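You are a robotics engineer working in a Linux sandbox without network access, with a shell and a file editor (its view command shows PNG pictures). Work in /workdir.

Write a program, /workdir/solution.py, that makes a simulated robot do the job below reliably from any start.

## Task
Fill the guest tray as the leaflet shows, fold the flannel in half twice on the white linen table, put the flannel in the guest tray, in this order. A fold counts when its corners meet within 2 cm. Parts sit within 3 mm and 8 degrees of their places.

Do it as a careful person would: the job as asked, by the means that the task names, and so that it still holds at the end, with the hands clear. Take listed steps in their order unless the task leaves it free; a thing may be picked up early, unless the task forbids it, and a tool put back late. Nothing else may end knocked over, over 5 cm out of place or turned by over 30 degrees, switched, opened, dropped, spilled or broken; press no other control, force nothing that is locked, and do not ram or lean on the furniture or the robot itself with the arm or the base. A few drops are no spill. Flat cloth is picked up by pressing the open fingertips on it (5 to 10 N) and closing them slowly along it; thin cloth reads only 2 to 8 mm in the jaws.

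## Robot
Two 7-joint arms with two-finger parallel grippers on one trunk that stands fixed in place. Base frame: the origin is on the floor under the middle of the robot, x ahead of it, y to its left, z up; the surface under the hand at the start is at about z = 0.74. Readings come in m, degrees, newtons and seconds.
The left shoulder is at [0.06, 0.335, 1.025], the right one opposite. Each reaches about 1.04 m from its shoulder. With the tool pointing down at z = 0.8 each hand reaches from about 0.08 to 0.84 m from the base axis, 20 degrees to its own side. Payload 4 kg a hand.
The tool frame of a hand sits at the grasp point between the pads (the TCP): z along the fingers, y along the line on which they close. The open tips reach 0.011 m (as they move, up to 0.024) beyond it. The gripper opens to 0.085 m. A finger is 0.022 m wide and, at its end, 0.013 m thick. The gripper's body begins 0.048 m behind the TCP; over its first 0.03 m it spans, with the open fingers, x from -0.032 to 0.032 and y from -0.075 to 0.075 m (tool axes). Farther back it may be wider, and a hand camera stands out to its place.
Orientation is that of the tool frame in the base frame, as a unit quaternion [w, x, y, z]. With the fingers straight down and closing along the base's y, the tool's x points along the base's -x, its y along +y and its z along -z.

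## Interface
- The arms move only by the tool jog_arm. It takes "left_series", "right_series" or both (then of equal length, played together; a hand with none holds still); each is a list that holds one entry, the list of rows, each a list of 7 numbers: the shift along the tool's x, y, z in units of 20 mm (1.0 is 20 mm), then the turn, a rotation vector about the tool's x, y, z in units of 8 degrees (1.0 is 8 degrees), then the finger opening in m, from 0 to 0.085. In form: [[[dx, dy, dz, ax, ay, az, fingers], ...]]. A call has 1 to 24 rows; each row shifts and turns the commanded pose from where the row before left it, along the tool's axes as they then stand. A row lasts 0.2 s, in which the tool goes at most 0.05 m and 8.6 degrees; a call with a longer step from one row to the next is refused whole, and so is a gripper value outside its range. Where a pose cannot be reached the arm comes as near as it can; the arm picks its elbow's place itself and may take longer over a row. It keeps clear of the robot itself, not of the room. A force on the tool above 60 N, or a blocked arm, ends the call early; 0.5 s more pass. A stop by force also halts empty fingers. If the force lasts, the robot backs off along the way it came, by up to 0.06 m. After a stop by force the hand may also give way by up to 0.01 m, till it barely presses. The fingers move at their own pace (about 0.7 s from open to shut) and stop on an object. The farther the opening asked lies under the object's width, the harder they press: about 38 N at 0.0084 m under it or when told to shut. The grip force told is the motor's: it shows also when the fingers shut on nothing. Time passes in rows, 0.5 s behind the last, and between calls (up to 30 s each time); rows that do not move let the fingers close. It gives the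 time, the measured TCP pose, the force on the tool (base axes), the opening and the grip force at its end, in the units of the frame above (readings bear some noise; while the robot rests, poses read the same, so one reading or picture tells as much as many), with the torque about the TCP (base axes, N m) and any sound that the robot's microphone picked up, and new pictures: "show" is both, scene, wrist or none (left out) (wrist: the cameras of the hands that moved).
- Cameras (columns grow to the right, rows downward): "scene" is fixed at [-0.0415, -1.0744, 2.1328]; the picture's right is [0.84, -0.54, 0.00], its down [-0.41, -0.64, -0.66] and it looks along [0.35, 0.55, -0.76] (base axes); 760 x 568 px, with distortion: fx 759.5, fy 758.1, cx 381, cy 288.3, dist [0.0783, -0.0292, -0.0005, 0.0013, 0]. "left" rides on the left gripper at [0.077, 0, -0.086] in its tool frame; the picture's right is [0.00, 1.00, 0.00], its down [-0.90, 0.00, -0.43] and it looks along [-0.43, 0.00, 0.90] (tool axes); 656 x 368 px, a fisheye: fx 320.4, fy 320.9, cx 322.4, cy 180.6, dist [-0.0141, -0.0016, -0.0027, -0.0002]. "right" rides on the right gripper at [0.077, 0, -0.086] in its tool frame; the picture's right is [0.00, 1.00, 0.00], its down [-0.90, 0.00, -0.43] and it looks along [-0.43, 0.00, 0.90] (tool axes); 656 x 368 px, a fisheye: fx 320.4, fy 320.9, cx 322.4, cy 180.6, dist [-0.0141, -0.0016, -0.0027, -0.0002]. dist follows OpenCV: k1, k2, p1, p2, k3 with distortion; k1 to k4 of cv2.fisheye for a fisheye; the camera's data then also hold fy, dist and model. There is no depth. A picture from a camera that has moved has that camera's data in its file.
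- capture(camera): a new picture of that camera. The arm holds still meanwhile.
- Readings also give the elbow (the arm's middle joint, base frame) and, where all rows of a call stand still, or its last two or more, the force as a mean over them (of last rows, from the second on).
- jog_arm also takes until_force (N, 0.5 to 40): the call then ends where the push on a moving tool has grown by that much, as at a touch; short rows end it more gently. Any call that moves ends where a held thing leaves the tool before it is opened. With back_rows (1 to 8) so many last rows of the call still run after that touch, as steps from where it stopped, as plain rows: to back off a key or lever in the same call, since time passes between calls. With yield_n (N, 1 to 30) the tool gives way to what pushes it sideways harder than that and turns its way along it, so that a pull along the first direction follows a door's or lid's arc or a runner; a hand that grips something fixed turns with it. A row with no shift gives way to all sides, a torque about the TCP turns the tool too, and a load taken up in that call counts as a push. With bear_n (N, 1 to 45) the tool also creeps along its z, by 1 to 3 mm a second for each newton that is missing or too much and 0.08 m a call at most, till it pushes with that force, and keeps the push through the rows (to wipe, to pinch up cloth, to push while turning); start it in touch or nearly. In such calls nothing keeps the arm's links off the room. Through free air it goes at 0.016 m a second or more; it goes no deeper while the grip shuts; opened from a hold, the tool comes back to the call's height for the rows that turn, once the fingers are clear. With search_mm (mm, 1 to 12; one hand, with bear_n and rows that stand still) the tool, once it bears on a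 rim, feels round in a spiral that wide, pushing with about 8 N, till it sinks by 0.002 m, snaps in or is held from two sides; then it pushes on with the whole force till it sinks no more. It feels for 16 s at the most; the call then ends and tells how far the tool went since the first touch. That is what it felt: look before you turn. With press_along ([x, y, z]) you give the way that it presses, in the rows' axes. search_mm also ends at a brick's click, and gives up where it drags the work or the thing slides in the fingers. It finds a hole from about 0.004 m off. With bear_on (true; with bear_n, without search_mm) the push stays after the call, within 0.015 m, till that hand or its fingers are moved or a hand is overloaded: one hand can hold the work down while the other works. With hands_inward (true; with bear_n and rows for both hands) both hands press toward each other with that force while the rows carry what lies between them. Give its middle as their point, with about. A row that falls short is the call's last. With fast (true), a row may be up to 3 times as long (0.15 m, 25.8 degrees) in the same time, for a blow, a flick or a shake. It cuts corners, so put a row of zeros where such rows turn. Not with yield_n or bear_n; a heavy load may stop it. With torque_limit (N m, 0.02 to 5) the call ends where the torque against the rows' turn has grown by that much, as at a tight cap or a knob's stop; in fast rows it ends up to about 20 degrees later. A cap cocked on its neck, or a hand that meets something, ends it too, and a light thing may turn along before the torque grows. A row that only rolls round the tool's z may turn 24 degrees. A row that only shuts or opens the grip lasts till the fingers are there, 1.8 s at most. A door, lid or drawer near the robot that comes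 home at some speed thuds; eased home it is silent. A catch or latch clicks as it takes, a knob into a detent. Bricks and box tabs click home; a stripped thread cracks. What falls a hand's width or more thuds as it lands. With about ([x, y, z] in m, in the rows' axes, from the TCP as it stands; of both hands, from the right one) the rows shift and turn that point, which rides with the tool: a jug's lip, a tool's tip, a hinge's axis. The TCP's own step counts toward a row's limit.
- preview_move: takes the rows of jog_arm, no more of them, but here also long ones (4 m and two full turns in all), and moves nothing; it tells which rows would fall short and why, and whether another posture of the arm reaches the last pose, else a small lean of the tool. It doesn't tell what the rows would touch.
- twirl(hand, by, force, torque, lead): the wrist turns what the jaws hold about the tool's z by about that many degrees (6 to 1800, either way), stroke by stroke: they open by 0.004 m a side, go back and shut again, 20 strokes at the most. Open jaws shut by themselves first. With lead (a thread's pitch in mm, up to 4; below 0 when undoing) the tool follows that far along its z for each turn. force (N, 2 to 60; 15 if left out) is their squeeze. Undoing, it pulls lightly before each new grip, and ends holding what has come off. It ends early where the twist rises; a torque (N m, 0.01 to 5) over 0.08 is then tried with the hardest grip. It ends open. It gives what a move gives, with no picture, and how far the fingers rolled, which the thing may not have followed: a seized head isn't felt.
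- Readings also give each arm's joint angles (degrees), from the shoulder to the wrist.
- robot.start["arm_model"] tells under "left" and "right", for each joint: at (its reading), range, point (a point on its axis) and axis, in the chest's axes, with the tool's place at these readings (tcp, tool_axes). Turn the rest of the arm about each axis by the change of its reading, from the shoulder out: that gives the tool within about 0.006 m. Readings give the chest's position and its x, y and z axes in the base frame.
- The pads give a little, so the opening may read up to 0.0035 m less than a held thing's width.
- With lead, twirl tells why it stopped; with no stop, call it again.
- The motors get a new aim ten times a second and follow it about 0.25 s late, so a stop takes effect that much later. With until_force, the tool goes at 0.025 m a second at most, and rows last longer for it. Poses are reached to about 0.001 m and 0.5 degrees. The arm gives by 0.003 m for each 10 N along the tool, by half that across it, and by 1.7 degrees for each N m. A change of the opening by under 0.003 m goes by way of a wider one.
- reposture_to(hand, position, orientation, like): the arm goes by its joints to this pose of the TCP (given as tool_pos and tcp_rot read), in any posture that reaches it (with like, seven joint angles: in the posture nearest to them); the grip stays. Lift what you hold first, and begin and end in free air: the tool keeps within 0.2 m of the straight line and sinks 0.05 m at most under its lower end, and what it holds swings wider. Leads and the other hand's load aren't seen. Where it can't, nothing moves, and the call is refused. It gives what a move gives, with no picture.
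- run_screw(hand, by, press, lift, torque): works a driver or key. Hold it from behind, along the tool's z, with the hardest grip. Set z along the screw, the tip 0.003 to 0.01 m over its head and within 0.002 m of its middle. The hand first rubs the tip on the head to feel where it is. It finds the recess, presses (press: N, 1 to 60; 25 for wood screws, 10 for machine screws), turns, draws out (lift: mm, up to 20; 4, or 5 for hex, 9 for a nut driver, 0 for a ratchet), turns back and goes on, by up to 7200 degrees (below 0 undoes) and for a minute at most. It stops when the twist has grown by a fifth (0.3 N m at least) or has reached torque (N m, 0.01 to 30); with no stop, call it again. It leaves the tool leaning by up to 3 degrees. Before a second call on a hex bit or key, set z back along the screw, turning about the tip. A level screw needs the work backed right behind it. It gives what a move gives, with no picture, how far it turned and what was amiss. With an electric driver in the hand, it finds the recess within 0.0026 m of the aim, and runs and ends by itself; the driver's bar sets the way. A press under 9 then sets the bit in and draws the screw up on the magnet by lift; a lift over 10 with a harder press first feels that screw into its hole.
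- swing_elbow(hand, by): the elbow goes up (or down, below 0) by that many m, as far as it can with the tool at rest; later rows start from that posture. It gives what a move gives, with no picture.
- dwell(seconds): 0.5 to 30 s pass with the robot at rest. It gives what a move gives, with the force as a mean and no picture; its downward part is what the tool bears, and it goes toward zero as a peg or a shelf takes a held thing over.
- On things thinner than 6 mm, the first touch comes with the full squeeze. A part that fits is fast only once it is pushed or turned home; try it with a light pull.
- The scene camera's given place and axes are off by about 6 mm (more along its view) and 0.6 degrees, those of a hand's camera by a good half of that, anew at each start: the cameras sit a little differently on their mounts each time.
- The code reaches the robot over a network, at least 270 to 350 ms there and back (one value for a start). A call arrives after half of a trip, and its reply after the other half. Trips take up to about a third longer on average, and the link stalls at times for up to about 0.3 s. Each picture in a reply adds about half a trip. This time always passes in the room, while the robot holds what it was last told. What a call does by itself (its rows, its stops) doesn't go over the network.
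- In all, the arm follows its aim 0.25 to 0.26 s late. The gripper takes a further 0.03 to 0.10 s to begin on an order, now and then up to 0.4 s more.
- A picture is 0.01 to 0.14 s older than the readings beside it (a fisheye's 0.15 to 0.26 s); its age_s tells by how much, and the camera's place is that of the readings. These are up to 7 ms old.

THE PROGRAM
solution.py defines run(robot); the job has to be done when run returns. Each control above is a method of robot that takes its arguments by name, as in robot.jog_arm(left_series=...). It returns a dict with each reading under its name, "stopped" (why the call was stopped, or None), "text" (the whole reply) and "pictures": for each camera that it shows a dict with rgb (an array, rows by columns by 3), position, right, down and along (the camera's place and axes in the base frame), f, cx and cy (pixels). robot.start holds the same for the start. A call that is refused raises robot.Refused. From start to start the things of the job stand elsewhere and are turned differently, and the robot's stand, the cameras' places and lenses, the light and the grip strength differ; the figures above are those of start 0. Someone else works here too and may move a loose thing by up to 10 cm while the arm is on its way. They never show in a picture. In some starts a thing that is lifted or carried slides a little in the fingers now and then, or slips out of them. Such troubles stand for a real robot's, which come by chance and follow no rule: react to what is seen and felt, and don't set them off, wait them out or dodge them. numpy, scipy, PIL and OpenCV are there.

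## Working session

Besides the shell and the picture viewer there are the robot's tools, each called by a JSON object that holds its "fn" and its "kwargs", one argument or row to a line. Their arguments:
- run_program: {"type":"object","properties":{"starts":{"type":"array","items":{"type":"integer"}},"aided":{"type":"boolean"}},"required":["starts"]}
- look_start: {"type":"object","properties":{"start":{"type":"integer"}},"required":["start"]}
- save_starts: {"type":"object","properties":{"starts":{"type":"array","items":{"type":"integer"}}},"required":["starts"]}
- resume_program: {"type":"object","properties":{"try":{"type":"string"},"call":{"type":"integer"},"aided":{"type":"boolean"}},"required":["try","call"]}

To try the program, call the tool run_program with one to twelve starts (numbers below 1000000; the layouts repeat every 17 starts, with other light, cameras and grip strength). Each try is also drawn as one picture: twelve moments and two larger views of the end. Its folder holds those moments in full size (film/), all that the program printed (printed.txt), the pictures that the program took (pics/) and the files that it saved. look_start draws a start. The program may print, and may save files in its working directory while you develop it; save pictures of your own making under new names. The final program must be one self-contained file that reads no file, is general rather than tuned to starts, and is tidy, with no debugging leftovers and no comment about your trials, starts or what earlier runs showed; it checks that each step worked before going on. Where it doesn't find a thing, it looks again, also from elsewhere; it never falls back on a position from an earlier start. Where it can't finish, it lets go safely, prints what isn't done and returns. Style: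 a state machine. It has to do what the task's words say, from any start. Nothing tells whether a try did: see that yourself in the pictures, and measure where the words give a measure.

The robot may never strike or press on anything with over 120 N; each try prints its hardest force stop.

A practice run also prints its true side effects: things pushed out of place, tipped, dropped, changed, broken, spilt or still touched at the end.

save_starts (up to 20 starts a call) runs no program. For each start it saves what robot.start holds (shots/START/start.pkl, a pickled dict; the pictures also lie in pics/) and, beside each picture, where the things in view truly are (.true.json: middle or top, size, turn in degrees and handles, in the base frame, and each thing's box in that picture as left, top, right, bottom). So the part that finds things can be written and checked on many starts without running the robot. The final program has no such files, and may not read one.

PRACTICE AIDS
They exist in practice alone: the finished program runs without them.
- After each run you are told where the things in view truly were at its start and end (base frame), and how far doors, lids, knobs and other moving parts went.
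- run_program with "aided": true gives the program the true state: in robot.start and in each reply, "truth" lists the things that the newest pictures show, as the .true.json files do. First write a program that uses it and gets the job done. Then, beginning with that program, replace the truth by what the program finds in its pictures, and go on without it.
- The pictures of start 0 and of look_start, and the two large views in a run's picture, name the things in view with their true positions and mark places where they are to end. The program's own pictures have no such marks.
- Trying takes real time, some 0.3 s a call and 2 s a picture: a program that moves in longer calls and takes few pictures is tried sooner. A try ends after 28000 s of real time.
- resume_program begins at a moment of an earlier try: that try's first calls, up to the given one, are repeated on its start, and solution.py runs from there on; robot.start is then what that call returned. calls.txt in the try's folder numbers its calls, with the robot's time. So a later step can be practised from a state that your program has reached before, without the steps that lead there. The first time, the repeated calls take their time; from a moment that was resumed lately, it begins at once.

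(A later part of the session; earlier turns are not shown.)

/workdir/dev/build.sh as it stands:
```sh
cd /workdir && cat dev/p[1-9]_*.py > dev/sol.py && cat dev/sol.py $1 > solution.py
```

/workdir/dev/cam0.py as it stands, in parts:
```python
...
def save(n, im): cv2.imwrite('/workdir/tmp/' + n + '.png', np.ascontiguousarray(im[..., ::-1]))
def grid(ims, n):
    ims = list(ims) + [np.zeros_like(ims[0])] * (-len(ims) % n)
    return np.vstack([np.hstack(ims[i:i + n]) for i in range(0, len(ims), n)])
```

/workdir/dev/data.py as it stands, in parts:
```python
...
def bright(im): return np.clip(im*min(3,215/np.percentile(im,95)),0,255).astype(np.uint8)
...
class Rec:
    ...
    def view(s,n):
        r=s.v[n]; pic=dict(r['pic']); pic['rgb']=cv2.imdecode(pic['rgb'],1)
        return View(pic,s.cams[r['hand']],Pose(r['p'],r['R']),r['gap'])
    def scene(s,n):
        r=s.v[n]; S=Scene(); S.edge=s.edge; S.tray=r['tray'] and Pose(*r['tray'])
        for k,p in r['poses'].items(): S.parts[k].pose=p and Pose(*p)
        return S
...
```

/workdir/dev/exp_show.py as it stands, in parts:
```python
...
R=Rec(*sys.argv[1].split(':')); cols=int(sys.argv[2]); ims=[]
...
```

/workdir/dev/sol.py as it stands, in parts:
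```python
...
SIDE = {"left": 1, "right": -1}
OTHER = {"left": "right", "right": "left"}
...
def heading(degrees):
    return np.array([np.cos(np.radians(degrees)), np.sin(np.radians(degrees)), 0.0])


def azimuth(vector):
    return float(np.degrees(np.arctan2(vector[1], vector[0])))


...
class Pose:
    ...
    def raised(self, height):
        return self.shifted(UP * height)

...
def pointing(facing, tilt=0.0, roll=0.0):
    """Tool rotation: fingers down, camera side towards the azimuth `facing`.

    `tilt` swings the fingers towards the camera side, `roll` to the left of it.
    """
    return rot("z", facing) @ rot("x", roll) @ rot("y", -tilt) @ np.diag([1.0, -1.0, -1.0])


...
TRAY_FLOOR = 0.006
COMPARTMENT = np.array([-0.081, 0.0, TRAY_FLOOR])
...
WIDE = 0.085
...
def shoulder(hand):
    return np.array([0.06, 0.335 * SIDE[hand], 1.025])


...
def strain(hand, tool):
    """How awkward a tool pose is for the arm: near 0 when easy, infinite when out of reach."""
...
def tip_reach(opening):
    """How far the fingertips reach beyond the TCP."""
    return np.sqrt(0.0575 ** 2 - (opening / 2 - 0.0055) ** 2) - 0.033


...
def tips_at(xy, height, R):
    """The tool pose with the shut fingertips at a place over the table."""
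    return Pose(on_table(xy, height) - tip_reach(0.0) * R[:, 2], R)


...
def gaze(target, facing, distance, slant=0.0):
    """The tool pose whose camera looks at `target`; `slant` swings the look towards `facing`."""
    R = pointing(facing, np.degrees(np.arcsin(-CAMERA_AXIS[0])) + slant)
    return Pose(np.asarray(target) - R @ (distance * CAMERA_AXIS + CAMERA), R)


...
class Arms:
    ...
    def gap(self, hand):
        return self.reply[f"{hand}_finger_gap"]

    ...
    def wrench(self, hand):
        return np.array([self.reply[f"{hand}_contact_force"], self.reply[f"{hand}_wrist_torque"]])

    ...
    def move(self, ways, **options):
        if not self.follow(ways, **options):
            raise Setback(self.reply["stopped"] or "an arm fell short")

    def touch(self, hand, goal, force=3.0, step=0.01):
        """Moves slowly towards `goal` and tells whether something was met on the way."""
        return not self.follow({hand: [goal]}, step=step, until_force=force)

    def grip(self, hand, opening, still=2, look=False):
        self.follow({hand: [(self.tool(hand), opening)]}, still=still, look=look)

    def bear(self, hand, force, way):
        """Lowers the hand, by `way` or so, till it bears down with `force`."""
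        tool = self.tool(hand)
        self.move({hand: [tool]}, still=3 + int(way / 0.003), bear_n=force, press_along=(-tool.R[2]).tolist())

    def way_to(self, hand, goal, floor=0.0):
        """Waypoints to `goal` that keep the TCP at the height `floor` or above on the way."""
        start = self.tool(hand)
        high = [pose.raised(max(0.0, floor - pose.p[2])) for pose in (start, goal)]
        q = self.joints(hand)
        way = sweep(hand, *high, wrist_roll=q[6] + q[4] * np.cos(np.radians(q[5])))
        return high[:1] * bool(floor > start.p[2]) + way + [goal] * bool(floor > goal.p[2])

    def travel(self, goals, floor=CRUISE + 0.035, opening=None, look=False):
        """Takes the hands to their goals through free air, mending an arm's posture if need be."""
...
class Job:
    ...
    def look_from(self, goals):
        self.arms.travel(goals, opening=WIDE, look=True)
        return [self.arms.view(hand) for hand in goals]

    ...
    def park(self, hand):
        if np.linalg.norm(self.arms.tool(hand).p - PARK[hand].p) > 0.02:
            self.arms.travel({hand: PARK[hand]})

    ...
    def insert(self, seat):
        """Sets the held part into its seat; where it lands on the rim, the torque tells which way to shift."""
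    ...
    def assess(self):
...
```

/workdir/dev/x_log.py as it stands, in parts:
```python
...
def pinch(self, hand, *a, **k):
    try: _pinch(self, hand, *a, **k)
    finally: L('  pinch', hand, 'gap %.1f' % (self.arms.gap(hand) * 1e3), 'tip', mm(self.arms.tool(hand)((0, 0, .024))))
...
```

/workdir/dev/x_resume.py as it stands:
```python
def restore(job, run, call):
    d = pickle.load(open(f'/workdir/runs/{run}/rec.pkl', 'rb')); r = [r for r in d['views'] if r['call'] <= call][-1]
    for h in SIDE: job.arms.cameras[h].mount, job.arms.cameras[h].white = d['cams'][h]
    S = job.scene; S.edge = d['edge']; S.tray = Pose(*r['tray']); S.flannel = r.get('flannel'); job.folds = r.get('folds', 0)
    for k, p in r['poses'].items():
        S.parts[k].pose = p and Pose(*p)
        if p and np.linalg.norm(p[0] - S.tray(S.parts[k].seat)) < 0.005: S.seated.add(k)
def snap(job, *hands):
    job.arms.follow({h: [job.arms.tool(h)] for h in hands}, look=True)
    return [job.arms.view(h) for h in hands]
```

{"fn": "run_program", "kwargs": {
  "starts": [0,4,5,8,10,11],
  "aided": true
}}

```text
start 0: the program ran to its end; ended at 210 s after 58 calls; force stops 0; side effects: guest flannel is still touched; picture: runs/031_start0/film.png
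truly, at the start (base frame, m): guest tray middle [0.603, -0.04, 0.754], turned -71.0 degrees; guest soap dish middle [0.428, -0.256, 0.753], turned -95.0 degrees; guest soap middle [0.385, -0.364, 0.751], turned -47.0 degrees; rinsing tumbler middle [0.707, -0.283, 0.783], turned -47.0 degrees; cotton pad jar middle [0.825, -0.258, 0.763], turned 97.0 degrees; jar lid middle [0.529, -0.511, 0.755], turned -13.0 degrees; small shampoo bottle middle [0.563, -0.401, 0.78], turned -155.0 degrees; small conditioner bottle middle [0.699, -0.464, 0.78], turned 71.0 degrees; small lotion bottle middle [0.456, -0.4, 0.78], turned 4.0 degrees; flannel middle [0.632, 0.219, 0.758]; white linen table top [0.685, 0.05, 0.74], turned 90.0 degrees; guest tray top [0.527, -0.065, 0.746], turned -71.0 degrees; guest tray leaflet middle [0.929, 0.05, 0.873], turned -90.0 degrees
truly, at the end (base frame, m): guest tray middle [0.603, -0.04, 0.754], turned -71.0 degrees; guest soap dish middle [0.428, -0.256, 0.753], turned -95.0 degrees; guest soap middle [0.385, -0.364, 0.751], turned -47.0 degrees; rinsing tumbler middle [0.707, -0.283, 0.783], turned -47.0 degrees; cotton pad jar middle [0.825, -0.258, 0.763], turned 97.0 degrees; jar lid middle [0.529, -0.511, 0.755], turned -13.0 degrees; small shampoo bottle middle [0.563, -0.401, 0.78], turned -155.0 degrees; small conditioner bottle middle [0.699, -0.464, 0.78], turned 71.0 degrees; small lotion bottle middle [0.456, -0.4, 0.78], turned 4.0 degrees; flannel middle [0.558, -0.166, 0.853]; white linen table top [0.685, 0.05, 0.74], turned 90.0 degrees; guest tray top [0.527, -0.065, 0.746], turned -71.0 degrees; guest tray leaflet middle [0.929, 0.05, 0.873], turned -90.0 degrees
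quad 0 [0.617 0.224] [0.253 0.233 0.179 0.112] yaw 15.6 blunt 0.082 ragged 0.018
quad 0 [0.504 0.3  ] [0.265 0.266 0.262 0.264] yaw -0.9 blunt 0.005 ragged 0.006
quad 1 [0.575 0.3  ] [0.267 0.132 0.265 0.129] yaw -1.3 blunt 0.003 ragged 0.003
quad 2 [0.468 0.309] [0.14  0.138 0.125 0.135] yaw -12.9 blunt 0.011 ragged 0.009
stow left -90 108.46620546450863 0.3956592889590541
STOW: an arm fell short

start 4: the program ran to its end; ended at 265 s after 74 calls; force stops 0; side effects: guest flannel is still touched; picture: runs/031_start4/film.png
truly, at the start (base frame, m): guest tray middle [0.714, -0.116, 0.754], turned -78.0 degrees; guest soap dish middle [0.639, -0.347, 0.753], turned -90.0 degrees; guest soap middle [0.591, -0.477, 0.751], turned 9.0 degrees; rinsing tumbler middle [0.775, -0.464, 0.783], turned 20.0 degrees; cotton pad jar middle [0.554, -0.359, 0.763], turned 18.0 degrees; jar lid middle [0.79, -0.34, 0.755], turned -149.0 degrees; small shampoo bottle middle [0.48, -0.493, 0.78], turned 140.0 degrees; small conditioner bottle middle [0.686, -0.477, 0.78], turned 81.0 degrees; small lotion bottle middle [0.619, -0.568, 0.78], turned 48.0 degrees; flannel middle [0.611, 0.119, 0.755]; white linen table top [0.785, -0.05, 0.74], turned 90.0 degrees; guest tray top [0.635, -0.133, 0.746], turned -78.0 degrees
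truly, at the end (base frame, m): guest tray middle [0.714, -0.116, 0.754], turned -78.0 degrees; guest soap dish middle [0.639, -0.347, 0.753], turned -90.0 degrees; guest soap middle [0.591, -0.477, 0.751], turned 9.0 degrees; rinsing tumbler middle [0.775, -0.464, 0.783], turned 20.0 degrees; cotton pad jar middle [0.554, -0.359, 0.763], turned 18.0 degrees; jar lid middle [0.79, -0.34, 0.755], turned -149.0 degrees; small shampoo bottle middle [0.48, -0.493, 0.78], turned 140.0 degrees; small conditioner bottle middle [0.686, -0.477, 0.78], turned 81.0 degrees; small lotion bottle middle [0.619, -0.568, 0.78], turned 48.0 degrees; flannel middle [0.641, -0.073, 0.851]; white linen table top [0.785, -0.05, 0.74], turned 90.0 degrees; guest tray top [0.635, -0.133, 0.746], turned -78.0 degrees; guest tray leaflet middle [1.023, -0.041, 0.873], turned -90.0 degrees
quad 0 [0.6   0.126] [0.245 0.233 0.175 0.138] yaw -14.3 blunt 0.057 ragged 0.023
quad 0 [0.623 0.21 ] [0.263 0.265 0.257 0.26 ] yaw -4.8 blunt 0.007 ragged 0.007
quad 0 [0.601 0.188] [0.264 0.27  0.262 0.264] yaw -0.8 blunt 0.005 ragged 0.004
quad 1 [0.677 0.19 ] [0.268 0.132 0.265 0.132] yaw -0.7 blunt 0.006 ragged 0.004
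quad 2 [0.58  0.191] [0.128 0.133 0.133 0.144] yaw 1.1 blunt 0.013 ragged 0.009
stow left -90 101.85143118236964 0.2639283352386849
STOW: an arm fell short

start 5: the program ran to its end; ended at 280 s after 76 calls; force stops 0; side effects: guest flannel is still touched; picture: runs/031_start5/film.png
truly, at the start (base frame, m): guest tray middle [0.614, -0.087, 0.754], turned 75.0 degrees; guest soap dish middle [0.475, -0.342, 0.753], turned -18.0 degrees; guest soap middle [0.604, -0.548, 0.751], turned -155.0 degrees; rinsing tumbler middle [0.92, -0.328, 0.783], turned -111.0 degrees; cotton pad jar middle [0.573, -0.343, 0.763], turned 11.0 degrees; jar lid middle [0.742, -0.427, 0.755], turned -160.0 degrees; small shampoo bottle middle [0.798, -0.353, 0.78], turned -140.0 degrees; small conditioner bottle middle [0.646, -0.363, 0.78], turned 55.0 degrees; small lotion bottle middle [0.583, -0.422, 0.78], turned 169.0 degrees; flannel middle [0.592, 0.209, 0.755]; white linen table top [0.735, 0.0, 0.74], turned 90.0 degrees; guest tray top [0.692, -0.107, 0.746], turned 75.0 degrees
truly, at the end (base frame, m): guest tray middle [0.614, -0.087, 0.754], turned 75.0 degrees; guest soap dish middle [0.475, -0.342, 0.753], turned -18.0 degrees; guest soap middle [0.604, -0.548, 0.751], turned -155.0 degrees; rinsing tumbler middle [0.92, -0.328, 0.783], turned -111.0 degrees; cotton pad jar middle [0.573, -0.343, 0.763], turned 11.0 degrees; jar lid middle [0.742, -0.427, 0.755], turned -160.0 degrees; small shampoo bottle middle [0.798, -0.353, 0.78], turned -140.0 degrees; small conditioner bottle middle [0.646, -0.363, 0.78], turned 55.0 degrees; small lotion bottle middle [0.583, -0.422, 0.78], turned 169.0 degrees; flannel middle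 [0.697, 0.039, 0.849]; white linen table top [0.735, 0.0, 0.74], turned 90.0 degrees; guest tray top [0.692, -0.107, 0.746], turned 75.0 degrees; guest tray leaflet middle [0.949, 0.046, 0.873], turned -95.0 degrees
quad 0 [0.579 0.224] [0.228 0.244 0.233 0.088] yaw -10.0 blunt 0.061 ragged 0.016
quad 0 [0.57  0.258] [0.263 0.263 0.249 0.264] yaw -4.3 blunt 0.008 ragged 0.008
quad 0 [0.551 0.245] [0.264 0.267 0.262 0.263] yaw -2.8 blunt 0.005 ragged 0.005
quad 1 [0.628 0.244] [0.267 0.131 0.262 0.131] yaw -3.1 blunt 0.009 ragged 0.004
quad 2 [0.523 0.243] [0.134 0.133 0.131 0.142] yaw 0.0 blunt 0.012 ragged 0.008
stow left 90 255.14399174544357 inf
STOW: an arm fell short

start 8: the program ran to its end; ended at 297 s after 83 calls; force stops 0; side effects: none; picture: runs/031_start8/film.png
truly, at the start (base frame, m): guest tray middle [0.605, -0.124, 0.754], turned -72.0 degrees; guest soap dish middle [0.546, -0.336, 0.753], turned -160.0 degrees; guest soap middle [0.424, -0.413, 0.751], turned -66.0 degrees; rinsing tumbler middle [0.533, -0.446, 0.783], turned 99.0 degrees; cotton pad jar middle [0.413, -0.558, 0.763], turned 98.0 degrees; jar lid middle [0.834, -0.325, 0.755], turned -29.0 degrees; small shampoo bottle middle [0.353, -0.473, 0.78], turned 103.0 degrees; small conditioner bottle middle [0.667, -0.425, 0.78], turned 94.0 degrees; small lotion bottle middle [0.4, -0.347, 0.78], turned -89.0 degrees; flannel middle [0.503, 0.083, 0.757]; white linen table top [0.685, -0.05, 0.74], turned 90.0 degrees; guest tray top [0.528, -0.149, 0.746], turned -72.0 degrees
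truly, at the end (base frame, m): guest tray middle [0.605, -0.124, 0.754], turned -72.0 degrees; guest soap dish middle [0.546, -0.336, 0.753], turned -160.0 degrees; guest soap middle [0.424, -0.413, 0.751], turned -66.0 degrees; rinsing tumbler middle [0.533, -0.446, 0.783], turned 99.0 degrees; cotton pad jar middle [0.413, -0.558, 0.763], turned 98.0 degrees; jar lid middle [0.834, -0.325, 0.755], turned -29.0 degrees; small shampoo bottle middle [0.353, -0.473, 0.78], turned 103.0 degrees; small conditioner bottle middle [0.667, -0.425, 0.78], turned 94.0 degrees; small lotion bottle middle [0.4, -0.347, 0.78], turned -89.0 degrees; flannel middle [0.519, -0.153, 0.758]; white linen table top [0.685, -0.05, 0.74], turned 90.0 degrees; guest tray top [0.528, -0.149, 0.746], turned -72.0 degrees
quad 0 [0.486 0.093] [0.235 0.244 0.214 0.091] yaw 4.8 blunt 0.078 ragged 0.021
quad 0 [0.513 0.206] [0.264 0.257 0.256 0.266] yaw -0.9 blunt 0.009 ragged 0.010
quad 0 [0.522 0.2  ] [0.267 0.262 0.262 0.259] yaw -5.1 blunt 0.007 ragged 0.006
quad 1 [0.606 0.192] [0.269 0.126 0.257 0.133] yaw 0.4 blunt 0.005 ragged 0.007
quad 2 [0.476 0.197] [0.136 0.131 0.131 0.139] yaw -12.0 blunt 0.011 ragged 0.007
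stow right 90 -72.20720938505826 0.3545512177527444

start 10: the program ran to its end; ended at 249 s after 65 calls; force stops 0; side effects: none; picture: runs/031_start10/film.png
truly, at the start (base frame, m): guest tray middle [0.61, -0.04, 0.754], turned -89.0 degrees; guest soap dish middle [0.522, -0.211, 0.753], turned 70.0 degrees; guest soap middle [0.509, -0.37, 0.751], turned -166.0 degrees; rinsing tumbler middle [0.867, -0.32, 0.783], turned -167.0 degrees; cotton pad jar middle [0.567, -0.453, 0.763], turned -130.0 degrees; jar lid middle [0.689, -0.235, 0.755], turned -103.0 degrees; small shampoo bottle middle [0.772, -0.32, 0.78], turned 60.0 degrees; small conditioner bottle middle [0.581, -0.354, 0.78], turned 81.0 degrees; small lotion bottle middle [0.764, -0.406, 0.78], turned -88.0 degrees; flannel middle [0.645, 0.327, 0.756]; white linen table top [0.735, 0.1, 0.74], turned 90.0 degrees; guest tray top [0.529, -0.042, 0.746], turned -89.0 degrees
truly, at the end (base frame, m): guest tray middle [0.61, -0.04, 0.754], turned -89.0 degrees; guest soap dish middle [0.522, -0.211, 0.753], turned 70.0 degrees; guest soap middle [0.509, -0.37, 0.751], turned -166.0 degrees; rinsing tumbler middle [0.867, -0.32, 0.783], turned -167.0 degrees; cotton pad jar middle [0.567, -0.453, 0.763], turned -130.0 degrees; jar lid middle [0.689, -0.235, 0.755], turned -103.0 degrees; small shampoo bottle middle [0.772, -0.32, 0.78], turned 60.0 degrees; small conditioner bottle middle [0.581, -0.354, 0.78], turned 81.0 degrees; small lotion bottle middle [0.764, -0.406, 0.78], turned -88.0 degrees; flannel middle [0.523, -0.044, 0.758]; white linen table top [0.735, 0.1, 0.74], turned 90.0 degrees; guest tray top [0.529, -0.042, 0.746], turned -89.0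 degrees; guest tray leaflet middle [0.942, 0.031, 0.873], turned -99.0 degrees
quad 0 [0.627 0.331] [0.236 0.204 0.187 0.122] yaw 17.0 blunt 0.030 ragged 0.019
quad 0 [0.558 0.255] [0.263 0.264 0.26  0.264] yaw 0.2 blunt 0.006 ragged 0.006
quad 1 [0.634 0.255] [0.265 0.131 0.262 0.128] yaw 0.6 blunt 0.009 ragged 0.005
quad 2 [0.525 0.265] [0.14  0.137 0.124 0.139] yaw -12.1 blunt 0.011 ragged 0.010
stow left -90 91.07100732232227 0.17872531647572604

start 11: the program ran to its end; ended at 276 s after 79 calls; force stops 0; side effects: guest flannel is still touched; picture: runs/031_start11/film.png
truly, at the start (base frame, m): guest tray middle [0.601, -0.127, 0.754], turned 86.0 degrees; guest soap dish middle [0.485, -0.381, 0.753], turned -88.0 degrees; guest soap middle [0.536, -0.505, 0.751], turned -166.0 degrees; rinsing tumbler middle [0.736, -0.518, 0.783], turned -176.0 degrees; cotton pad jar middle [0.683, -0.379, 0.763], turned -163.0 degrees; jar lid middle [0.631, -0.511, 0.755], turned 3.0 degrees; small shampoo bottle middle [0.426, -0.59, 0.78], turned 120.0 degrees; small conditioner bottle middle [0.564, -0.391, 0.78], turned -174.0 degrees; small lotion bottle middle [0.471, -0.463, 0.78], turned 19.0 degrees; flannel middle [0.568, 0.195, 0.756]; white linen table top [0.735, -0.05, 0.74], turned 90.0 degrees; guest tray top [0.682, -0.133, 0.746], turned 86.0 degrees
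truly, at the end (base frame, m): guest tray middle [0.601, -0.127, 0.754], turned 86.0 degrees; guest soap dish middle [0.485, -0.381, 0.753], turned -88.0 degrees; guest soap middle [0.536, -0.505, 0.751], turned -166.0 degrees; rinsing tumbler middle [0.736, -0.518, 0.783], turned -176.0 degrees; cotton pad jar middle [0.683, -0.379, 0.763], turned -163.0 degrees; jar lid middle [0.631, -0.511, 0.755], turned 3.0 degrees; small shampoo bottle middle [0.426, -0.59, 0.78], turned 120.0 degrees; small conditioner bottle middle [0.564, -0.391, 0.78], turned -174.0 degrees; small lotion bottle middle [0.471, -0.463, 0.78], turned 19.0 degrees; flannel middle [0.675, -0.004, 0.852]; white linen table top [0.735, -0.05, 0.74], turned 90.0 degrees; guest tray top [0.682, -0.133, 0.746], turned 86.0 degrees; guest tray leaflet middle [0.911, -0.112, 0.873], turned -91.0 degrees
quad 0 [0.565 0.193] [0.254 0.244 0.12  0.168] yaw -3.0 blunt 0.064 ragged 0.020
quad 0 [0.56  0.178] [0.263 0.263 0.254 0.263] yaw -0.5 blunt 0.013 ragged 0.013
quad 0 [0.556 0.178] [0.266 0.267 0.265 0.266] yaw -3.4 blunt 0.005 ragged 0.004
quad 1 [0.634 0.177] [0.267 0.131 0.267 0.13 ] yaw -4.8 blunt 0.004 ragged 0.004
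quad 2 [0.522 0.171] [0.135 0.132 0.131 0.141] yaw 1.3 blunt 0.009 ragged 0.007
stow left 90 265.795512476193 inf
STOW: an arm fell short
```

```bash
cd /workdir && python3 dev/cloth_show.py 031:0 031:4 031:5 031:8 031:10 031:11 f1 f2 fi; for s in 0 4; do tail -22 runs/031_start$s/log.txt; tail -30 runs/031_start$s/texts.txt | cut -c1-600; done
```

```text
 120.2   pinch left gap 4.0 tip [397.4 415.6 745.7]
 122.1   call 32 the force on the tool change r [367.7 178.4 768.1] F[1.0, -0.8, -0.3] T[-0.02, 0.0, 0.03] gap 39.9
 126.0   call 33  r [388.7 179.2 767.8] F[-1.3, -0.9, 6.8] T[-0.02, -0.06, -0.02] gap 3.8
 126.0   pinch right gap 3.8 tip [391.8 187.5 745.5]
 136.5 ASSESS call 37
 139.5 view 15 left call 38
 139.5 view 16 right call 38
 142.0 view 17 left call 39
 142.0 view 18 right call 39
 142.0 FOLD_AGAIN call 39
 155.5   call 43 the force on the tool change l [575.3 299.4 767.0] F[-0.6, -1.0, 1.1] T[-0.01, 0.02, 0.0] gap 60.0
 160.7   call 44  l [575.6 300.2 771.0] F[-1.1, -0.1, 9.0] T[0.0, -0.02, 0.03] gap 8.9
 160.7   pinch left gap 8.9 tip [575.7 300.2 747.0]
 175.5 ASSESS call 48
 184.8 view 19 left call 50
 184.8 view 20 right call 50
 184.8 STOW call 50
 196.0   call 54 the force on the tool change l [531.7 295.3 772.8] F[0.4, 0.1, 1.8] T[0.03, 0.11, -0.03] gap 60.2
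 200.8   call 55  l [504.8 300.7 776.2] F[1.6, -0.5, 9.5] T[-0.04, -0.05, 0.02] gap 8.7
 200.8   pinch left gap 8.7 tip [505.1 300.6 752.2]
 209.5   call 58  l [562.0 -162.5 931.8] F[0.3, 0.3, -0.1] T[-0.02, 0.0, -0.09] gap 7.8
 209.5 SETBACK an arm fell short
right_wrist_torque: [0.03, -0.01, -0.03]
right_finger_gap: 0.0852
right_gripper_force: 0.0
right_joint angles: [-20.7, 14.0, 6.1, 95.6, -1.7, 70.8, 27.2]
right_elbow: [0.1544, -0.3719, 1.4319]
left joints allow a turn about the tool's z of: [210.0, -190.0]
chest position: [-0.0, 0.0001, 1.0249]
chest axes: [[1.0, -0.0001, 0.0], [0.0001, 1.0, 0.0], [0.0, 0.0, 1.0]]
--- 58
t: 209.5
left_tool_pos: [0.562, -0.1625, 0.9318]
left_tcp_rot: [0.0, 0.991, 0.133, 0.003]
left_contact_force: [0.3, 0.3, -0.1]
left_wrist_torque: [-0.02, 0.0, -0.09]
left_finger_gap: 0.0078
left_gripper_force: 16.3
left_joint angles: [44.6, 71.9, 6.6, 2.2, -6.2, 105.8, -59.5]
left_elbow: [0.3484, 0.0511, 1.1554]
left hand out of reach, approached as far as the arm can: row 7 (row 7: joint 4 at its end (1 is at the shoulder); short by 0.013 m and 3.0 degrees)
right_tool_pos: [0.4193, -0.4991, 1.0184]
right_tcp_rot: [-0.003, 1.0, 0.0, -0.002]
right_contact_force: [0.0, 0.4, 0.1]
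right_wrist_torque: [-0.01, 0.0, -0.04]
right_finger_gap: 0.0852
right_gripper_force: 0.0
right_joint angles: [-20.7, 14.0, 6.1, 95.6, -1.7, 70.8, 27.2]
right_elbow: [0.1544, -0.3719, 1.4319]
left joints allow a turn about the tool's z of: [230.0, -110.0]
chest position: [-0.0, 0.0001, 1.0249]
chest axes: [[1.0, 0.0, 0.0], [0.0, 1.0, 0.0], [0.0, 0.0, 1.0]]
 174.5   pinch left gap 2.8 tip [493.6 302.7 745.1]
 176.5   call 49 the force on the tool change r [465.5 67.4 767.8] F[0.8, -0.5, 0.9] T[-0.01, -0.01, 0.01] gap 40.4
 180.4   call 50  r [484.7 68.3 767.7] F[-2.0, -1.0, 6.9] T[-0.01, -0.01, 0.02] gap 4.4
 180.4   pinch right gap 4.4 tip [487.8 76.5 745.4]
 191.4 ASSESS call 54
 194.5 view 17 left call 55
 194.5 view 18 right call 55
 197.2 view 19 left call 56
 197.2 view 20 right call 56
 197.2 FOLD_AGAIN call 56
 210.6   call 60 the force on the tool change l [677.1 188.4 766.8] F[1.2, 0.2, 1.7] T[0.01, -0.02, -0.01] gap 59.9
 218.2   call 61  l [678.6 189.5 770.2] F[0.3, 1.1, 8.5] T[0.09, 0.02, -0.05] gap 9.1
 218.2   pinch left gap 9.1 tip [678.8 189.6 746.2]
 233.0 ASSESS call 65
 242.3 view 21 left call 67
 242.3 view 22 right call 67
 242.3 STOW call 67
 253.8   call 71 the force on the tool change l [642.8 191.7 773.2] F[0.4, -0.2, 2.3] T[-0.03, 0.06, 0.03] gap 60.3
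 258.6   call 72  l [616.1 190.6 776.9] F[1.5, 0.1, 8.7] T[0.02, -0.01, 0.02] gap 8.7
 258.6   pinch left gap 8.7 tip [616.4 190.5 752.9]
 264.9   call 74  l [638.4 -70.4 932.4] F[-0.3, 0.0, -0.4] T[0.03, -0.01, -0.07] gap 7.5
 264.9 SETBACK an arm fell short
right_wrist_torque: [-0.01, 0.02, 0.0]
right_finger_gap: 0.0854
right_gripper_force: 0.1
right_joint angles: [-11.5, 14.2, 17.4, 95.2, -4.5, 71.2, 29.9]
right_elbow: [0.1616, -0.3578, 1.4314]
left joints allow a turn about the tool's z of: [130.0, -280.0]
chest position: [0.0001, 0.0001, 1.0248]
chest axes: [[1.0, 0.0, 0.0], [0.0, 1.0, 0.0], [0.0, 0.0, 1.0]]
--- 74
t: 264.9
left_tool_pos: [0.6384, -0.0704, 0.9324]
left_tcp_rot: [0.003, 0.969, -0.246, 0.001]
left_contact_force: [-0.3, 0.0, -0.4]
left_wrist_torque: [0.03, -0.01, -0.07]
left_finger_gap: 0.0075
left_gripper_force: 18.1
left_joint angles: [34.3, 72.4, -12.6, 1.6, 12.2, 105.9, -6.2]
left_elbow: [0.3952, 0.1104, 1.1547]
left hand out of reach, approached as far as the arm can: row 13 (row 13: joint 4 at its end (1 is at the shoulder); short by 0.024 m and 5.0 degrees)
right_tool_pos: [0.4238, -0.4985, 1.0216]
right_tcp_rot: [0.0, 1.0, 0.001, 0.001]
right_contact_force: [-0.7, -0.6, -0.8]
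right_wrist_torque: [0.0, 0.0, -0.02]
right_finger_gap: 0.0854
right_gripper_force: 0.1
right_joint angles: [-11.5, 14.2, 17.4, 95.2, -4.5, 71.2, 29.9]
right_elbow: [0.1616, -0.3578, 1.4314]
left joints allow a turn about the tool's z of: [180.0, -170.0]
chest position: [0.0001, 0.0001, 1.0248]
chest axes: [[1.0, 0.0, 0.0], [0.0, 1.0, 0.0], [0.0, 0.0, 1.0]]
```

View /workdir/tmp/a.png

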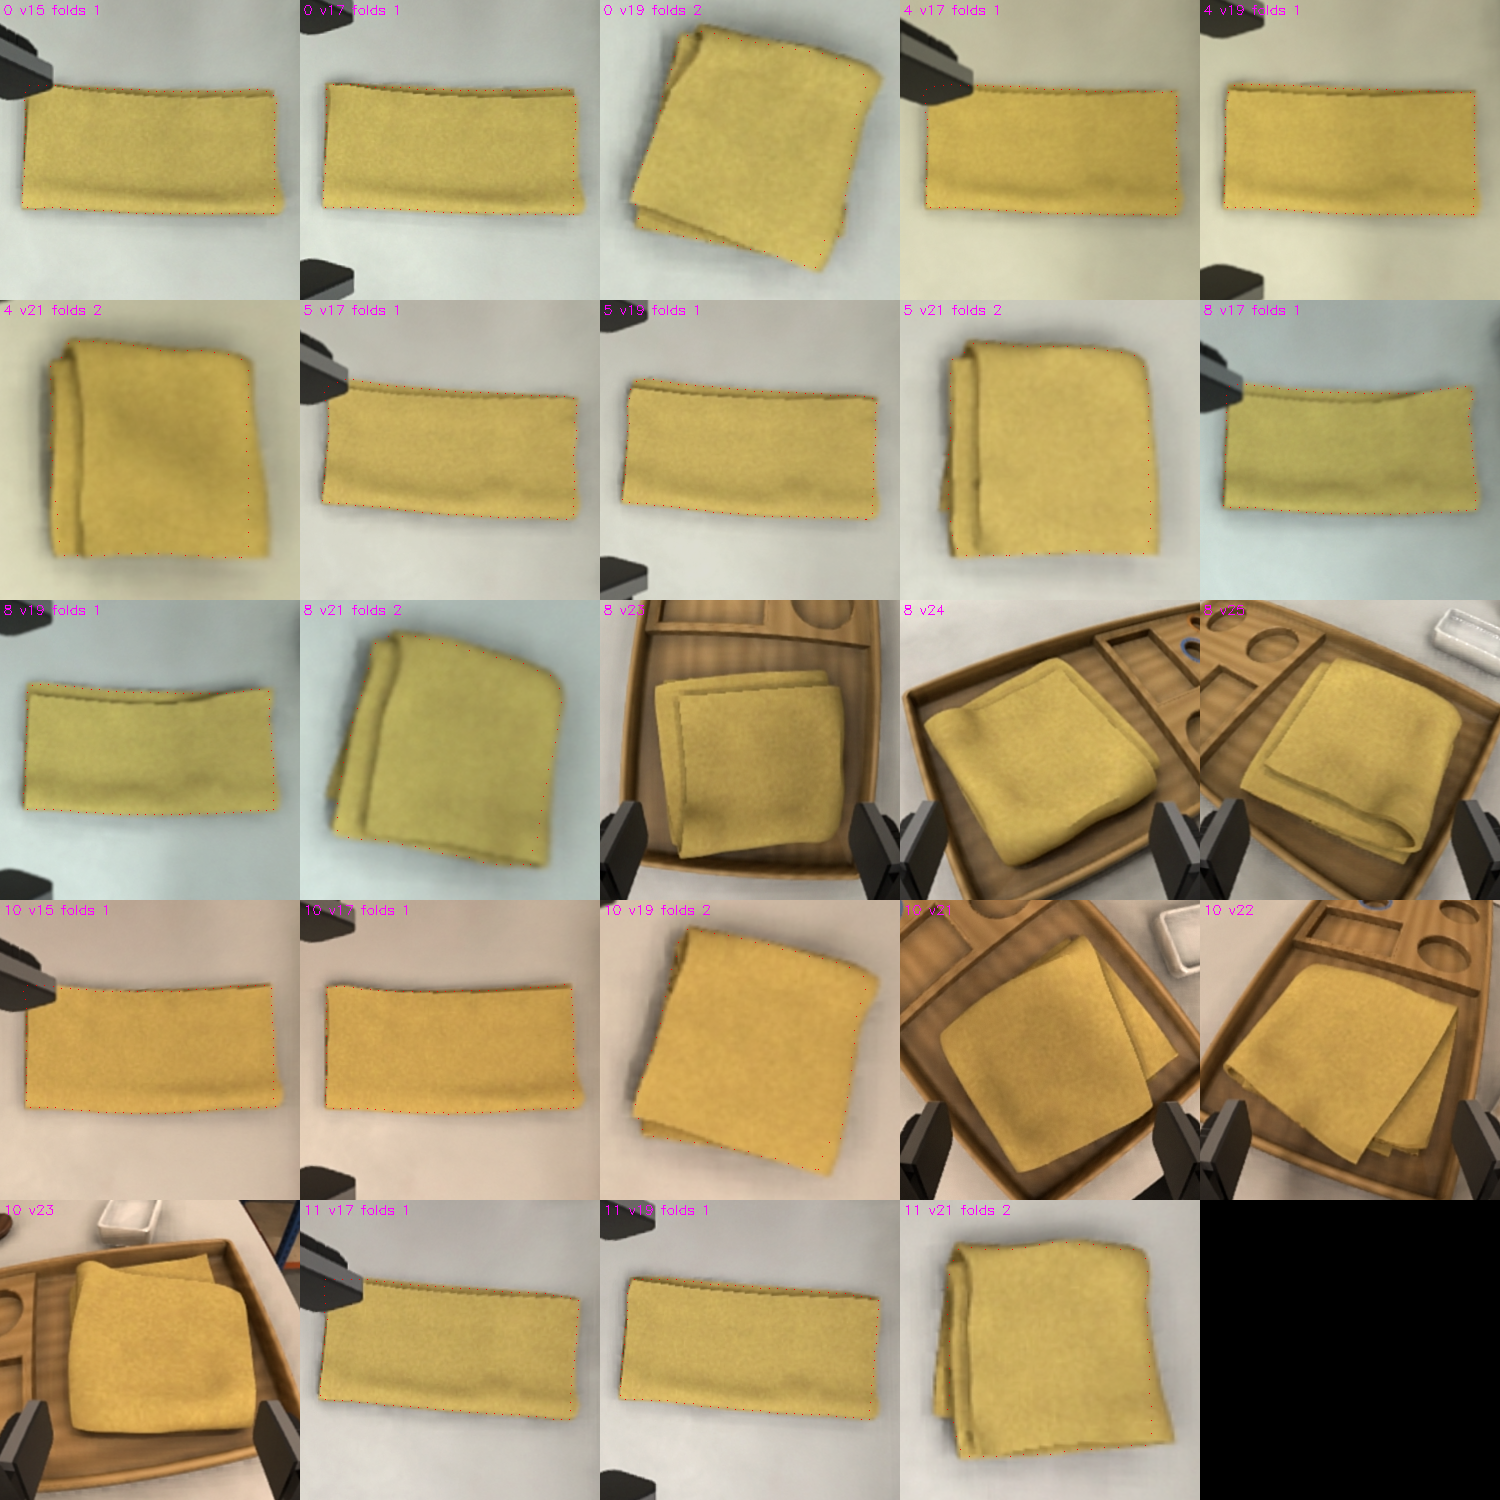

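```bash
cd /workdir && ls runs/031_start10/film | head -30; tail -22 runs/031_start10/log.txt; tail -16 runs/031_start8/log.txt; grep -n "STOW\|pinch" runs/026_start8/log.txt | tail -4
```

```text
00_0s.png
01_19s.png
02_44s.png
03_70s.png
04_89s.png
05_102s.png
06_124s.png
07_144s.png
08_171s.png
09_194s.png
10_231s.png
11_249s.png
 135.9   call 35  l [688.2 377.4 778.8] F[-1.1, 0.3, 0.0] T[0.02, 0.01, 0.03] gap 3.4 r [687.0 134.1 780.0] F[-0.5, 1.2, 2.2] T[0.03, 0.0, -0.01] gap 1.9
 140.5 ASSESS call 37
 143.6 view 15 left call 38
 143.6 view 16 right call 38
 146.2 view 17 left call 39
 146.2 view 18 right call 39
 146.2 FOLD_AGAIN call 39
 160.6   call 43 the force on the tool change l [633.8 255.7 767.2] F[0.2, 0.6, 2.4] T[0.0, 0.0, -0.01] gap 60.4
 168.1   call 44  l [634.9 255.2 770.7] F[-1.2, -0.5, 8.8] T[0.03, 0.02, -0.04] gap 9.6
 168.1   pinch left gap 9.6 tip [634.9 255.1 746.7]
 182.9 ASSESS call 48
 193.4 view 19 left call 50
 193.4 view 20 right call 50
 193.4 STOW call 50
 205.3   call 54 the force on the tool change l [587.9 251.1 773.1] F[-0.5, -0.7, 2.5] T[-0.01, 0.06, -0.01] gap 60.0
 210.3   call 55  l [561.7 258.0 776.3] F[1.9, -0.5, 9.3] T[-0.07, -0.01, 0.01] gap 8.6
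 210.3   pinch left gap 8.6 tip [562.0 257.9 752.3]
 227.6 INSPECT call 60
 231.1 view 21 left call 61
 236.5 view 22 left call 62
 247.2   swing_elbow
 248.9 view 23 left call 65
 210.8   pinch left gap 9.1 tip [607.0 190.7 746.9]
 226.3 ASSESS call 64
 236.8 view 21 left call 66
 236.8 view 22 right call 66
 236.8 STOW call 66
 248.2   call 70 the force on the tool change r [538.3 184.5 773.0] F[-0.1, 0.0, 2.5] T[0.0, 0.07, 0.01] gap 60.1
 253.1   call 71  r [512.1 190.6 775.2] F[1.8, -1.0, 9.8] T[0.0, 0.05, 0.0] gap 8.6
 253.1   pinch right gap 8.6 tip [512.4 190.7 751.2]
 268.1 INSPECT call 75
 271.3 view 23 right call 76
 275.6 view 24 right call 77
 279.0   call 78  r [491.6 -187.9 891.6] F[0.2, -0.3, -0.4] T[0.01, -0.02, 0.04] gap 85.2
 281.6   swing_elbow
 282.7   call 80  r [491.9 -187.8 891.2] F[0.0, -0.6, -0.9] T[0.02, 0.0, -0.01] gap 85.2
 294.6   reposture_to
 296.7 view 25 right call 83
53: 159.6   pinch right gap 2.7 tip [417.3 84.2 748.6]
62: 199.1   pinch left gap 9.2 tip [604.0 191.2 747.0]
66: 221.8 STOW call 62
70: 242.1   pinch left gap 17.7 tip [518.8 194.4 754.3]
```

```bash
cd /workdir
cat > dev/x_try.py <<'E'
def close_ups(job, hand):
    CUR['state'] = 'inspect'
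    target = job.scene.tray(COMPARTMENT)
    for turn, slant in ((0, 0), (50, 25), (-50, 25)):
        try: job.look_from({hand: gaze(target, azimuth(target - shoulder(hand)) + turn, 0.22, slant)})
        except Setback as e: print(e)
def dev_run(job):
    restore(job, '031_start10', 50); arms = job.arms; scene = job.scene; job.folds = 2
    job.assess(); quad = job.quad; CUR['state'] = 'exp'
    middle = scene.tray(COMPARTMENT)[:2]
    opts = [(h, f, t) for h in SIDE for f in (0, 180) for t in (0, 90, 180, 270)]
    hand, f, t = min(opts, key=lambda o: strain(o[0], tips_at(quad.centre, 0, pointing(quad.yaw + o[1]))) + strain(o[0], tips_at(middle, 0.1, pointing(scene.tray.yaw + o[2]))))
    print(hand, f, t)
    tool = tips_at(quad.centre + 0.01 * heading(quad.yaw)[:2], 0.0, pointing(quad.yaw + f))
    job.park(OTHER[hand]); arms.travel({hand: tool.raised(0.08)}, opening=WIDE); arms.move({hand: [tool.raised(0.03)]})
    job.pinch(hand, tool, WIDE, 9); snap(job, hand)
    arms.move({hand: [tool.raised(0.05), tool.raised(0.13)]}, step=.02); snap(job, hand)
    goal = tips_at(middle + 0.01 * heading(scene.tray.yaw + t + f)[:2], TRAY_FLOOR, pointing(scene.tray.yaw + t))
    arms.move({hand: arms.way_to(hand, goal.raised(.1))}, step=.025); snap(job, hand)
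    arms.move({hand: [goal.raised(.04)]}, step=.01); snap(job, hand)
    arms.touch(hand, goal, 3); snap(job, hand); print('down', arms.tool(hand)((0, 0, .024)), arms.gap(hand))
    tool = arms.tool(hand)
    arms.move({hand: [(tool, o) for o in np.arange(0.018, 0.0851, 0.004)]}, still=3, bear_n=9, press_along=(-tool.R[2]).tolist()); snap(job, hand)
    print('open', arms.tool(hand)((0, 0, .011)), arms.wrench(hand))
    arms.move({hand: [arms.tool(hand).raised(.06)]}, step=.02); snap(job, hand)
    close_ups(job, hand)
E
sh dev/build.sh "dev/x_log.py dev/x_resume.py dev/x_try.py"; cat dev/exp_show.py
```

```text
import sys; sys.path.insert(0,'/workdir/dev')
from data import *
R=Rec(*sys.argv[1].split(':')); cols=int(sys.argv[2]); ims=[]
for n,r in enumerate(R.v):
    if r['state']=='exp':
        v=R.view(n); im=bright(v.rgb)[120:330,200:450].copy() if len(sys.argv)<4 else bright(v.rgb).copy(); cv2.putText(im,f'v{n} {r["hand"]} gap {r["gap"]*1e3:.1f}',(3,14),0,.5,(255,0,255),1); ims.append(im)
save('a',grid(ims,cols))
```

{"fn": "resume_program", "kwargs": {
  "try": "031_start10",
  "call": 50,
  "aided": true
}}

```text
start 10: the program ran to its end; ended at 266 s after 25 calls; force stops 0; side effects: none; picture: runs/032_start10/film.png
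truly, at the start (base frame, m): guest tray middle [0.61, -0.04, 0.754], turned -89.0 degrees; guest soap dish middle [0.522, -0.211, 0.753], turned 70.0 degrees; guest soap middle [0.509, -0.37, 0.751], turned -166.0 degrees; rinsing tumbler middle [0.867, -0.32, 0.783], turned -167.0 degrees; cotton pad jar middle [0.567, -0.453, 0.763], turned -130.0 degrees; jar lid middle [0.689, -0.235, 0.755], turned -103.0 degrees; small shampoo bottle middle [0.772, -0.32, 0.78], turned 60.0 degrees; small conditioner bottle middle [0.581, -0.354, 0.78], turned 81.0 degrees; small lotion bottle middle [0.764, -0.406, 0.78], turned -88.0 degrees; flannel middle [0.645, 0.327, 0.756]; white linen table top [0.735, 0.1, 0.74], turned 90.0 degrees; guest tray top [0.529, -0.042, 0.746], turned -89.0 degrees
truly, at the end (base frame, m): guest tray middle [0.61, -0.04, 0.754], turned -89.0 degrees; guest soap dish middle [0.522, -0.211, 0.753], turned 70.0 degrees; guest soap middle [0.509, -0.37, 0.751], turned -166.0 degrees; rinsing tumbler middle [0.867, -0.32, 0.783], turned -167.0 degrees; cotton pad jar middle [0.567, -0.453, 0.763], turned -130.0 degrees; jar lid middle [0.689, -0.235, 0.755], turned -103.0 degrees; small shampoo bottle middle [0.772, -0.32, 0.78], turned 60.0 degrees; small conditioner bottle middle [0.581, -0.354, 0.78], turned 81.0 degrees; small lotion bottle middle [0.764, -0.406, 0.78], turned -88.0 degrees; flannel middle [0.53, -0.044, 0.766]; white linen table top [0.735, 0.1, 0.74], turned 90.0 degrees; guest tray top [0.529, -0.042, 0.746], turned -89.0 degrees; guest tray leaflet middle [0.942, 0.031, 0.873], turned -99.0 degrees
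quad 2 [0.518 0.253] [0.137 0.141 0.132 0.142] yaw -1.0 blunt 0.012 ragged 0.008
left 0 0
down [ 0.53890048 -0.041748    0.77080005] 0.0173
open [ 0.54052239 -0.0414438   0.75680011] [[0.   0.6  5.3 ]
 [0.   0.03 0.08]]
```

```bash
cd /workdir && cat > dev/exp_show.py <<'E'
import sys; sys.path.insert(0,'/workdir/dev')
from data import *
ims=[]
for a in sys.argv[2:]:
  R=Rec(*a.split(':')[:2]); 
  for n,r in enumerate(R.v):
    if r['state'] in ('exp','inspect') and (len(a.split(':'))<3 or str(n) in a.split(':')[2].split(',')):
        v=R.view(n); im=bright(v.rgb)[30:368,150:500].copy(); cv2.putText(im,f'{a[:6]} v{n} {r["hand"]} gap {r["gap"]*1e3:.1f}',(3,14),0,.5,(255,0,255),1); ims.append(im)
save('a',grid(ims,int(sys.argv[1])))
E
python3 dev/exp_show.py 4 032:10
```

```text
(no output)
```

View /workdir/tmp/a.png

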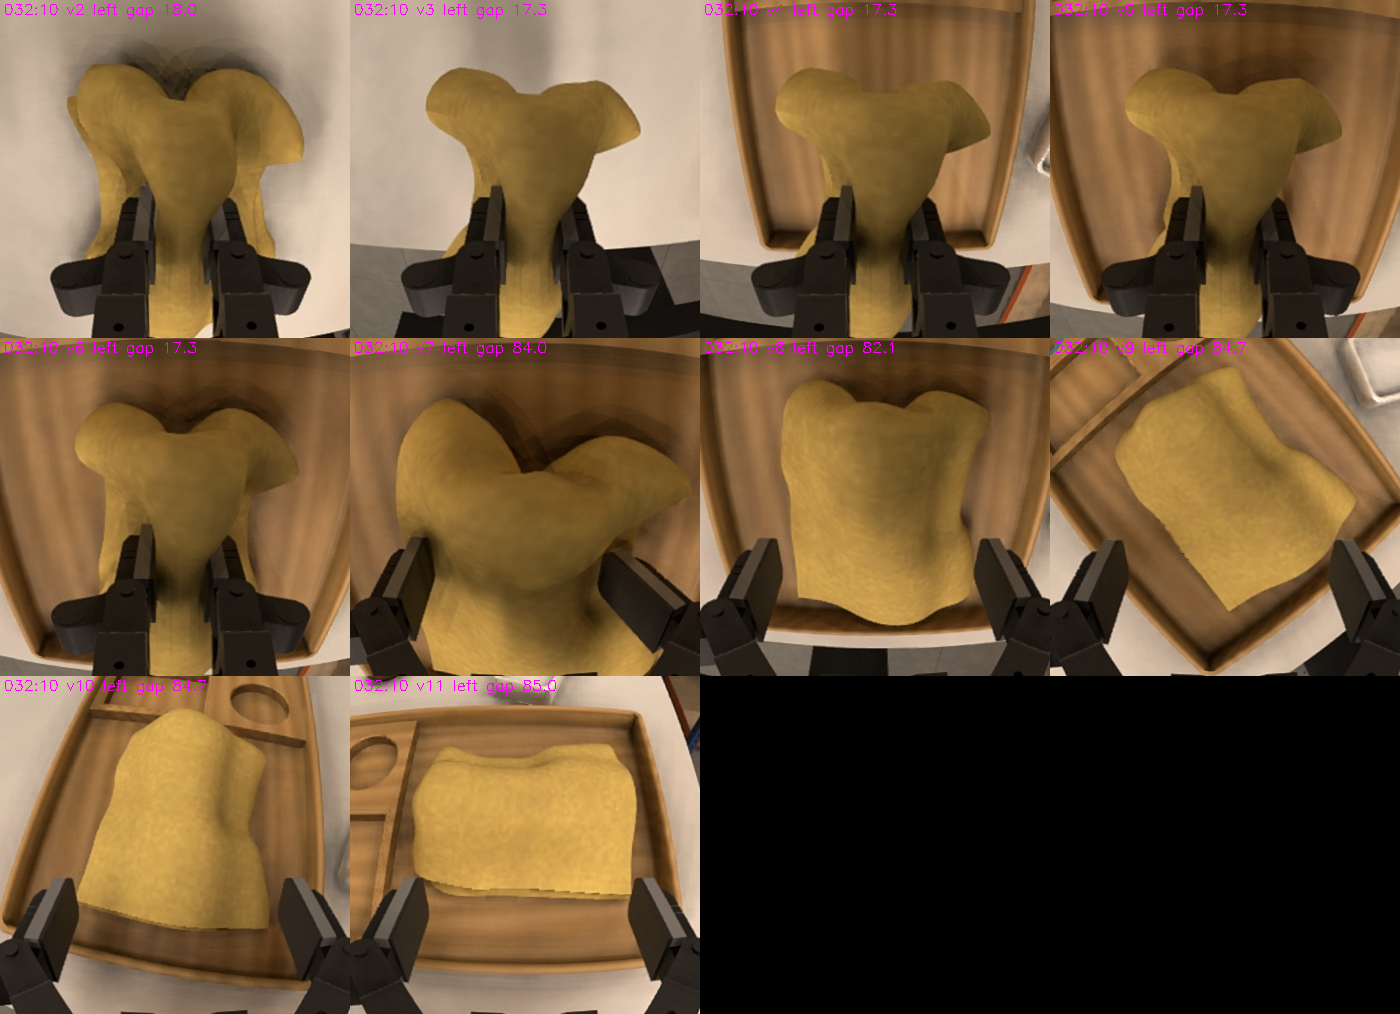

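```bash
cd /workdir && python3 - <<'E'
p='dev/x_try.py'; s=open(p).read()
s=s[:s.index("    job.pinch(hand, tool, WIDE, 9)")]+'''    job.pinch(hand, tool, WIDE, 9)
    arms.move({hand: [tool.raised(0.05), tool.raised(0.13)]}, step=.02)
    goal = tips_at(middle + 0.01 * heading(scene.tray.yaw + t + f)[:2], TRAY_FLOOR, pointing(scene.tray.yaw + t))
    arms.move({hand: arms.way_to(hand, goal.raised(.1))}, step=.025)
    arms.move({hand: [goal.raised(.04)]}, step=.01)
    arms.touch(hand, goal, 3); arms.bear(hand, 4, .01); snap(job, hand); print('down', arms.tool(hand)((0, 0, .024)), arms.gap(hand))
    tool = arms.tool(hand)
    arms.move({hand: [(tool.raised(tip_reach(o) - tip_reach(.018)), o) for o in np.arange(0.018, 0.0851, 0.004)]}, still=3, bear_n=4, press_along=(-tool.R[2]).tolist()); snap(job, hand)
    print('open', arms.tool(hand)((0, 0, .011)), arms.wrench(hand))
    arms.move({hand: [goal.raised(.06)]}, step=.02); snap(job, hand)
    arms.grip(hand, 0.0)
    pat = tips_at(middle, TRAY_FLOOR, goal.R)
    arms.move({hand: [pat.raised(.05)]})
    arms.touch(hand, pat.raised(.012), 6); snap(job, hand);  print('pat', arms.tool(hand)((0, 0, .024)), arms.wrench(hand))
    arms.move({hand: [goal.raised(.06)]}, step=.02); arms.grip(hand, WIDE); snap(job, hand)
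    close_ups(job, hand)
'''
open(p,'w').write(s)
E
sh dev/build.sh "dev/x_log.py dev/x_resume.py dev/x_try.py"
```

```text
(no output)
```

{"fn": "resume_program", "kwargs": {
  "try": "031_start10",
  "call": 50,
  "aided": true
}}

```text
start 10: the program ran to its end; ended at 272 s after 29 calls; force stops 0; side effects: none; picture: runs/033_start10/film.png
truly, at the start (base frame, m): guest tray middle [0.61, -0.04, 0.754], turned -89.0 degrees; guest soap dish middle [0.522, -0.211, 0.753], turned 70.0 degrees; guest soap middle [0.509, -0.37, 0.751], turned -166.0 degrees; rinsing tumbler middle [0.867, -0.32, 0.783], turned -167.0 degrees; cotton pad jar middle [0.567, -0.453, 0.763], turned -130.0 degrees; jar lid middle [0.689, -0.235, 0.755], turned -103.0 degrees; small shampoo bottle middle [0.772, -0.32, 0.78], turned 60.0 degrees; small conditioner bottle middle [0.581, -0.354, 0.78], turned 81.0 degrees; small lotion bottle middle [0.764, -0.406, 0.78], turned -88.0 degrees; flannel middle [0.645, 0.327, 0.756]; white linen table top [0.735, 0.1, 0.74], turned 90.0 degrees; guest tray top [0.529, -0.042, 0.746], turned -89.0 degrees
truly, at the end (base frame, m): guest tray middle [0.61, -0.04, 0.754], turned -89.0 degrees; guest soap dish middle [0.522, -0.211, 0.753], turned 70.0 degrees; guest soap middle [0.509, -0.37, 0.751], turned -166.0 degrees; rinsing tumbler middle [0.867, -0.32, 0.783], turned -167.0 degrees; cotton pad jar middle [0.567, -0.453, 0.763], turned -130.0 degrees; jar lid middle [0.689, -0.235, 0.755], turned -103.0 degrees; small shampoo bottle middle [0.772, -0.32, 0.78], turned 60.0 degrees; small conditioner bottle middle [0.581, -0.354, 0.78], turned 81.0 degrees; small lotion bottle middle [0.764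, -0.406, 0.78], turned -88.0 degrees; flannel middle [0.531, -0.046, 0.765]; white linen table top [0.735, 0.1, 0.74], turned 90.0 degrees; guest tray top [0.529, -0.041, 0.746], turned -89.0 degrees; guest tray leaflet middle [0.942, 0.031, 0.873], turned -99.0 degrees
quad 2 [0.518 0.253] [0.137 0.141 0.133 0.142] yaw -1.1 blunt 0.013 ragged 0.008
left 0 0
down [ 0.5382 -0.0409  0.7689] 0.0177
open [ 0.53930057 -0.03914399  0.76240009] [[ 1.8   1.7   2.2 ]
 [-0.15 -0.02  0.05]]
pat [ 0.52824752 -0.04125152  0.7731001 ] [[ 0.7   0.2   2.8 ]
 [-0.01  0.01 -0.02]]
```

```bash
cd /workdir; python3 dev/exp_show.py 4 033:10
```

```text
(no output)
```

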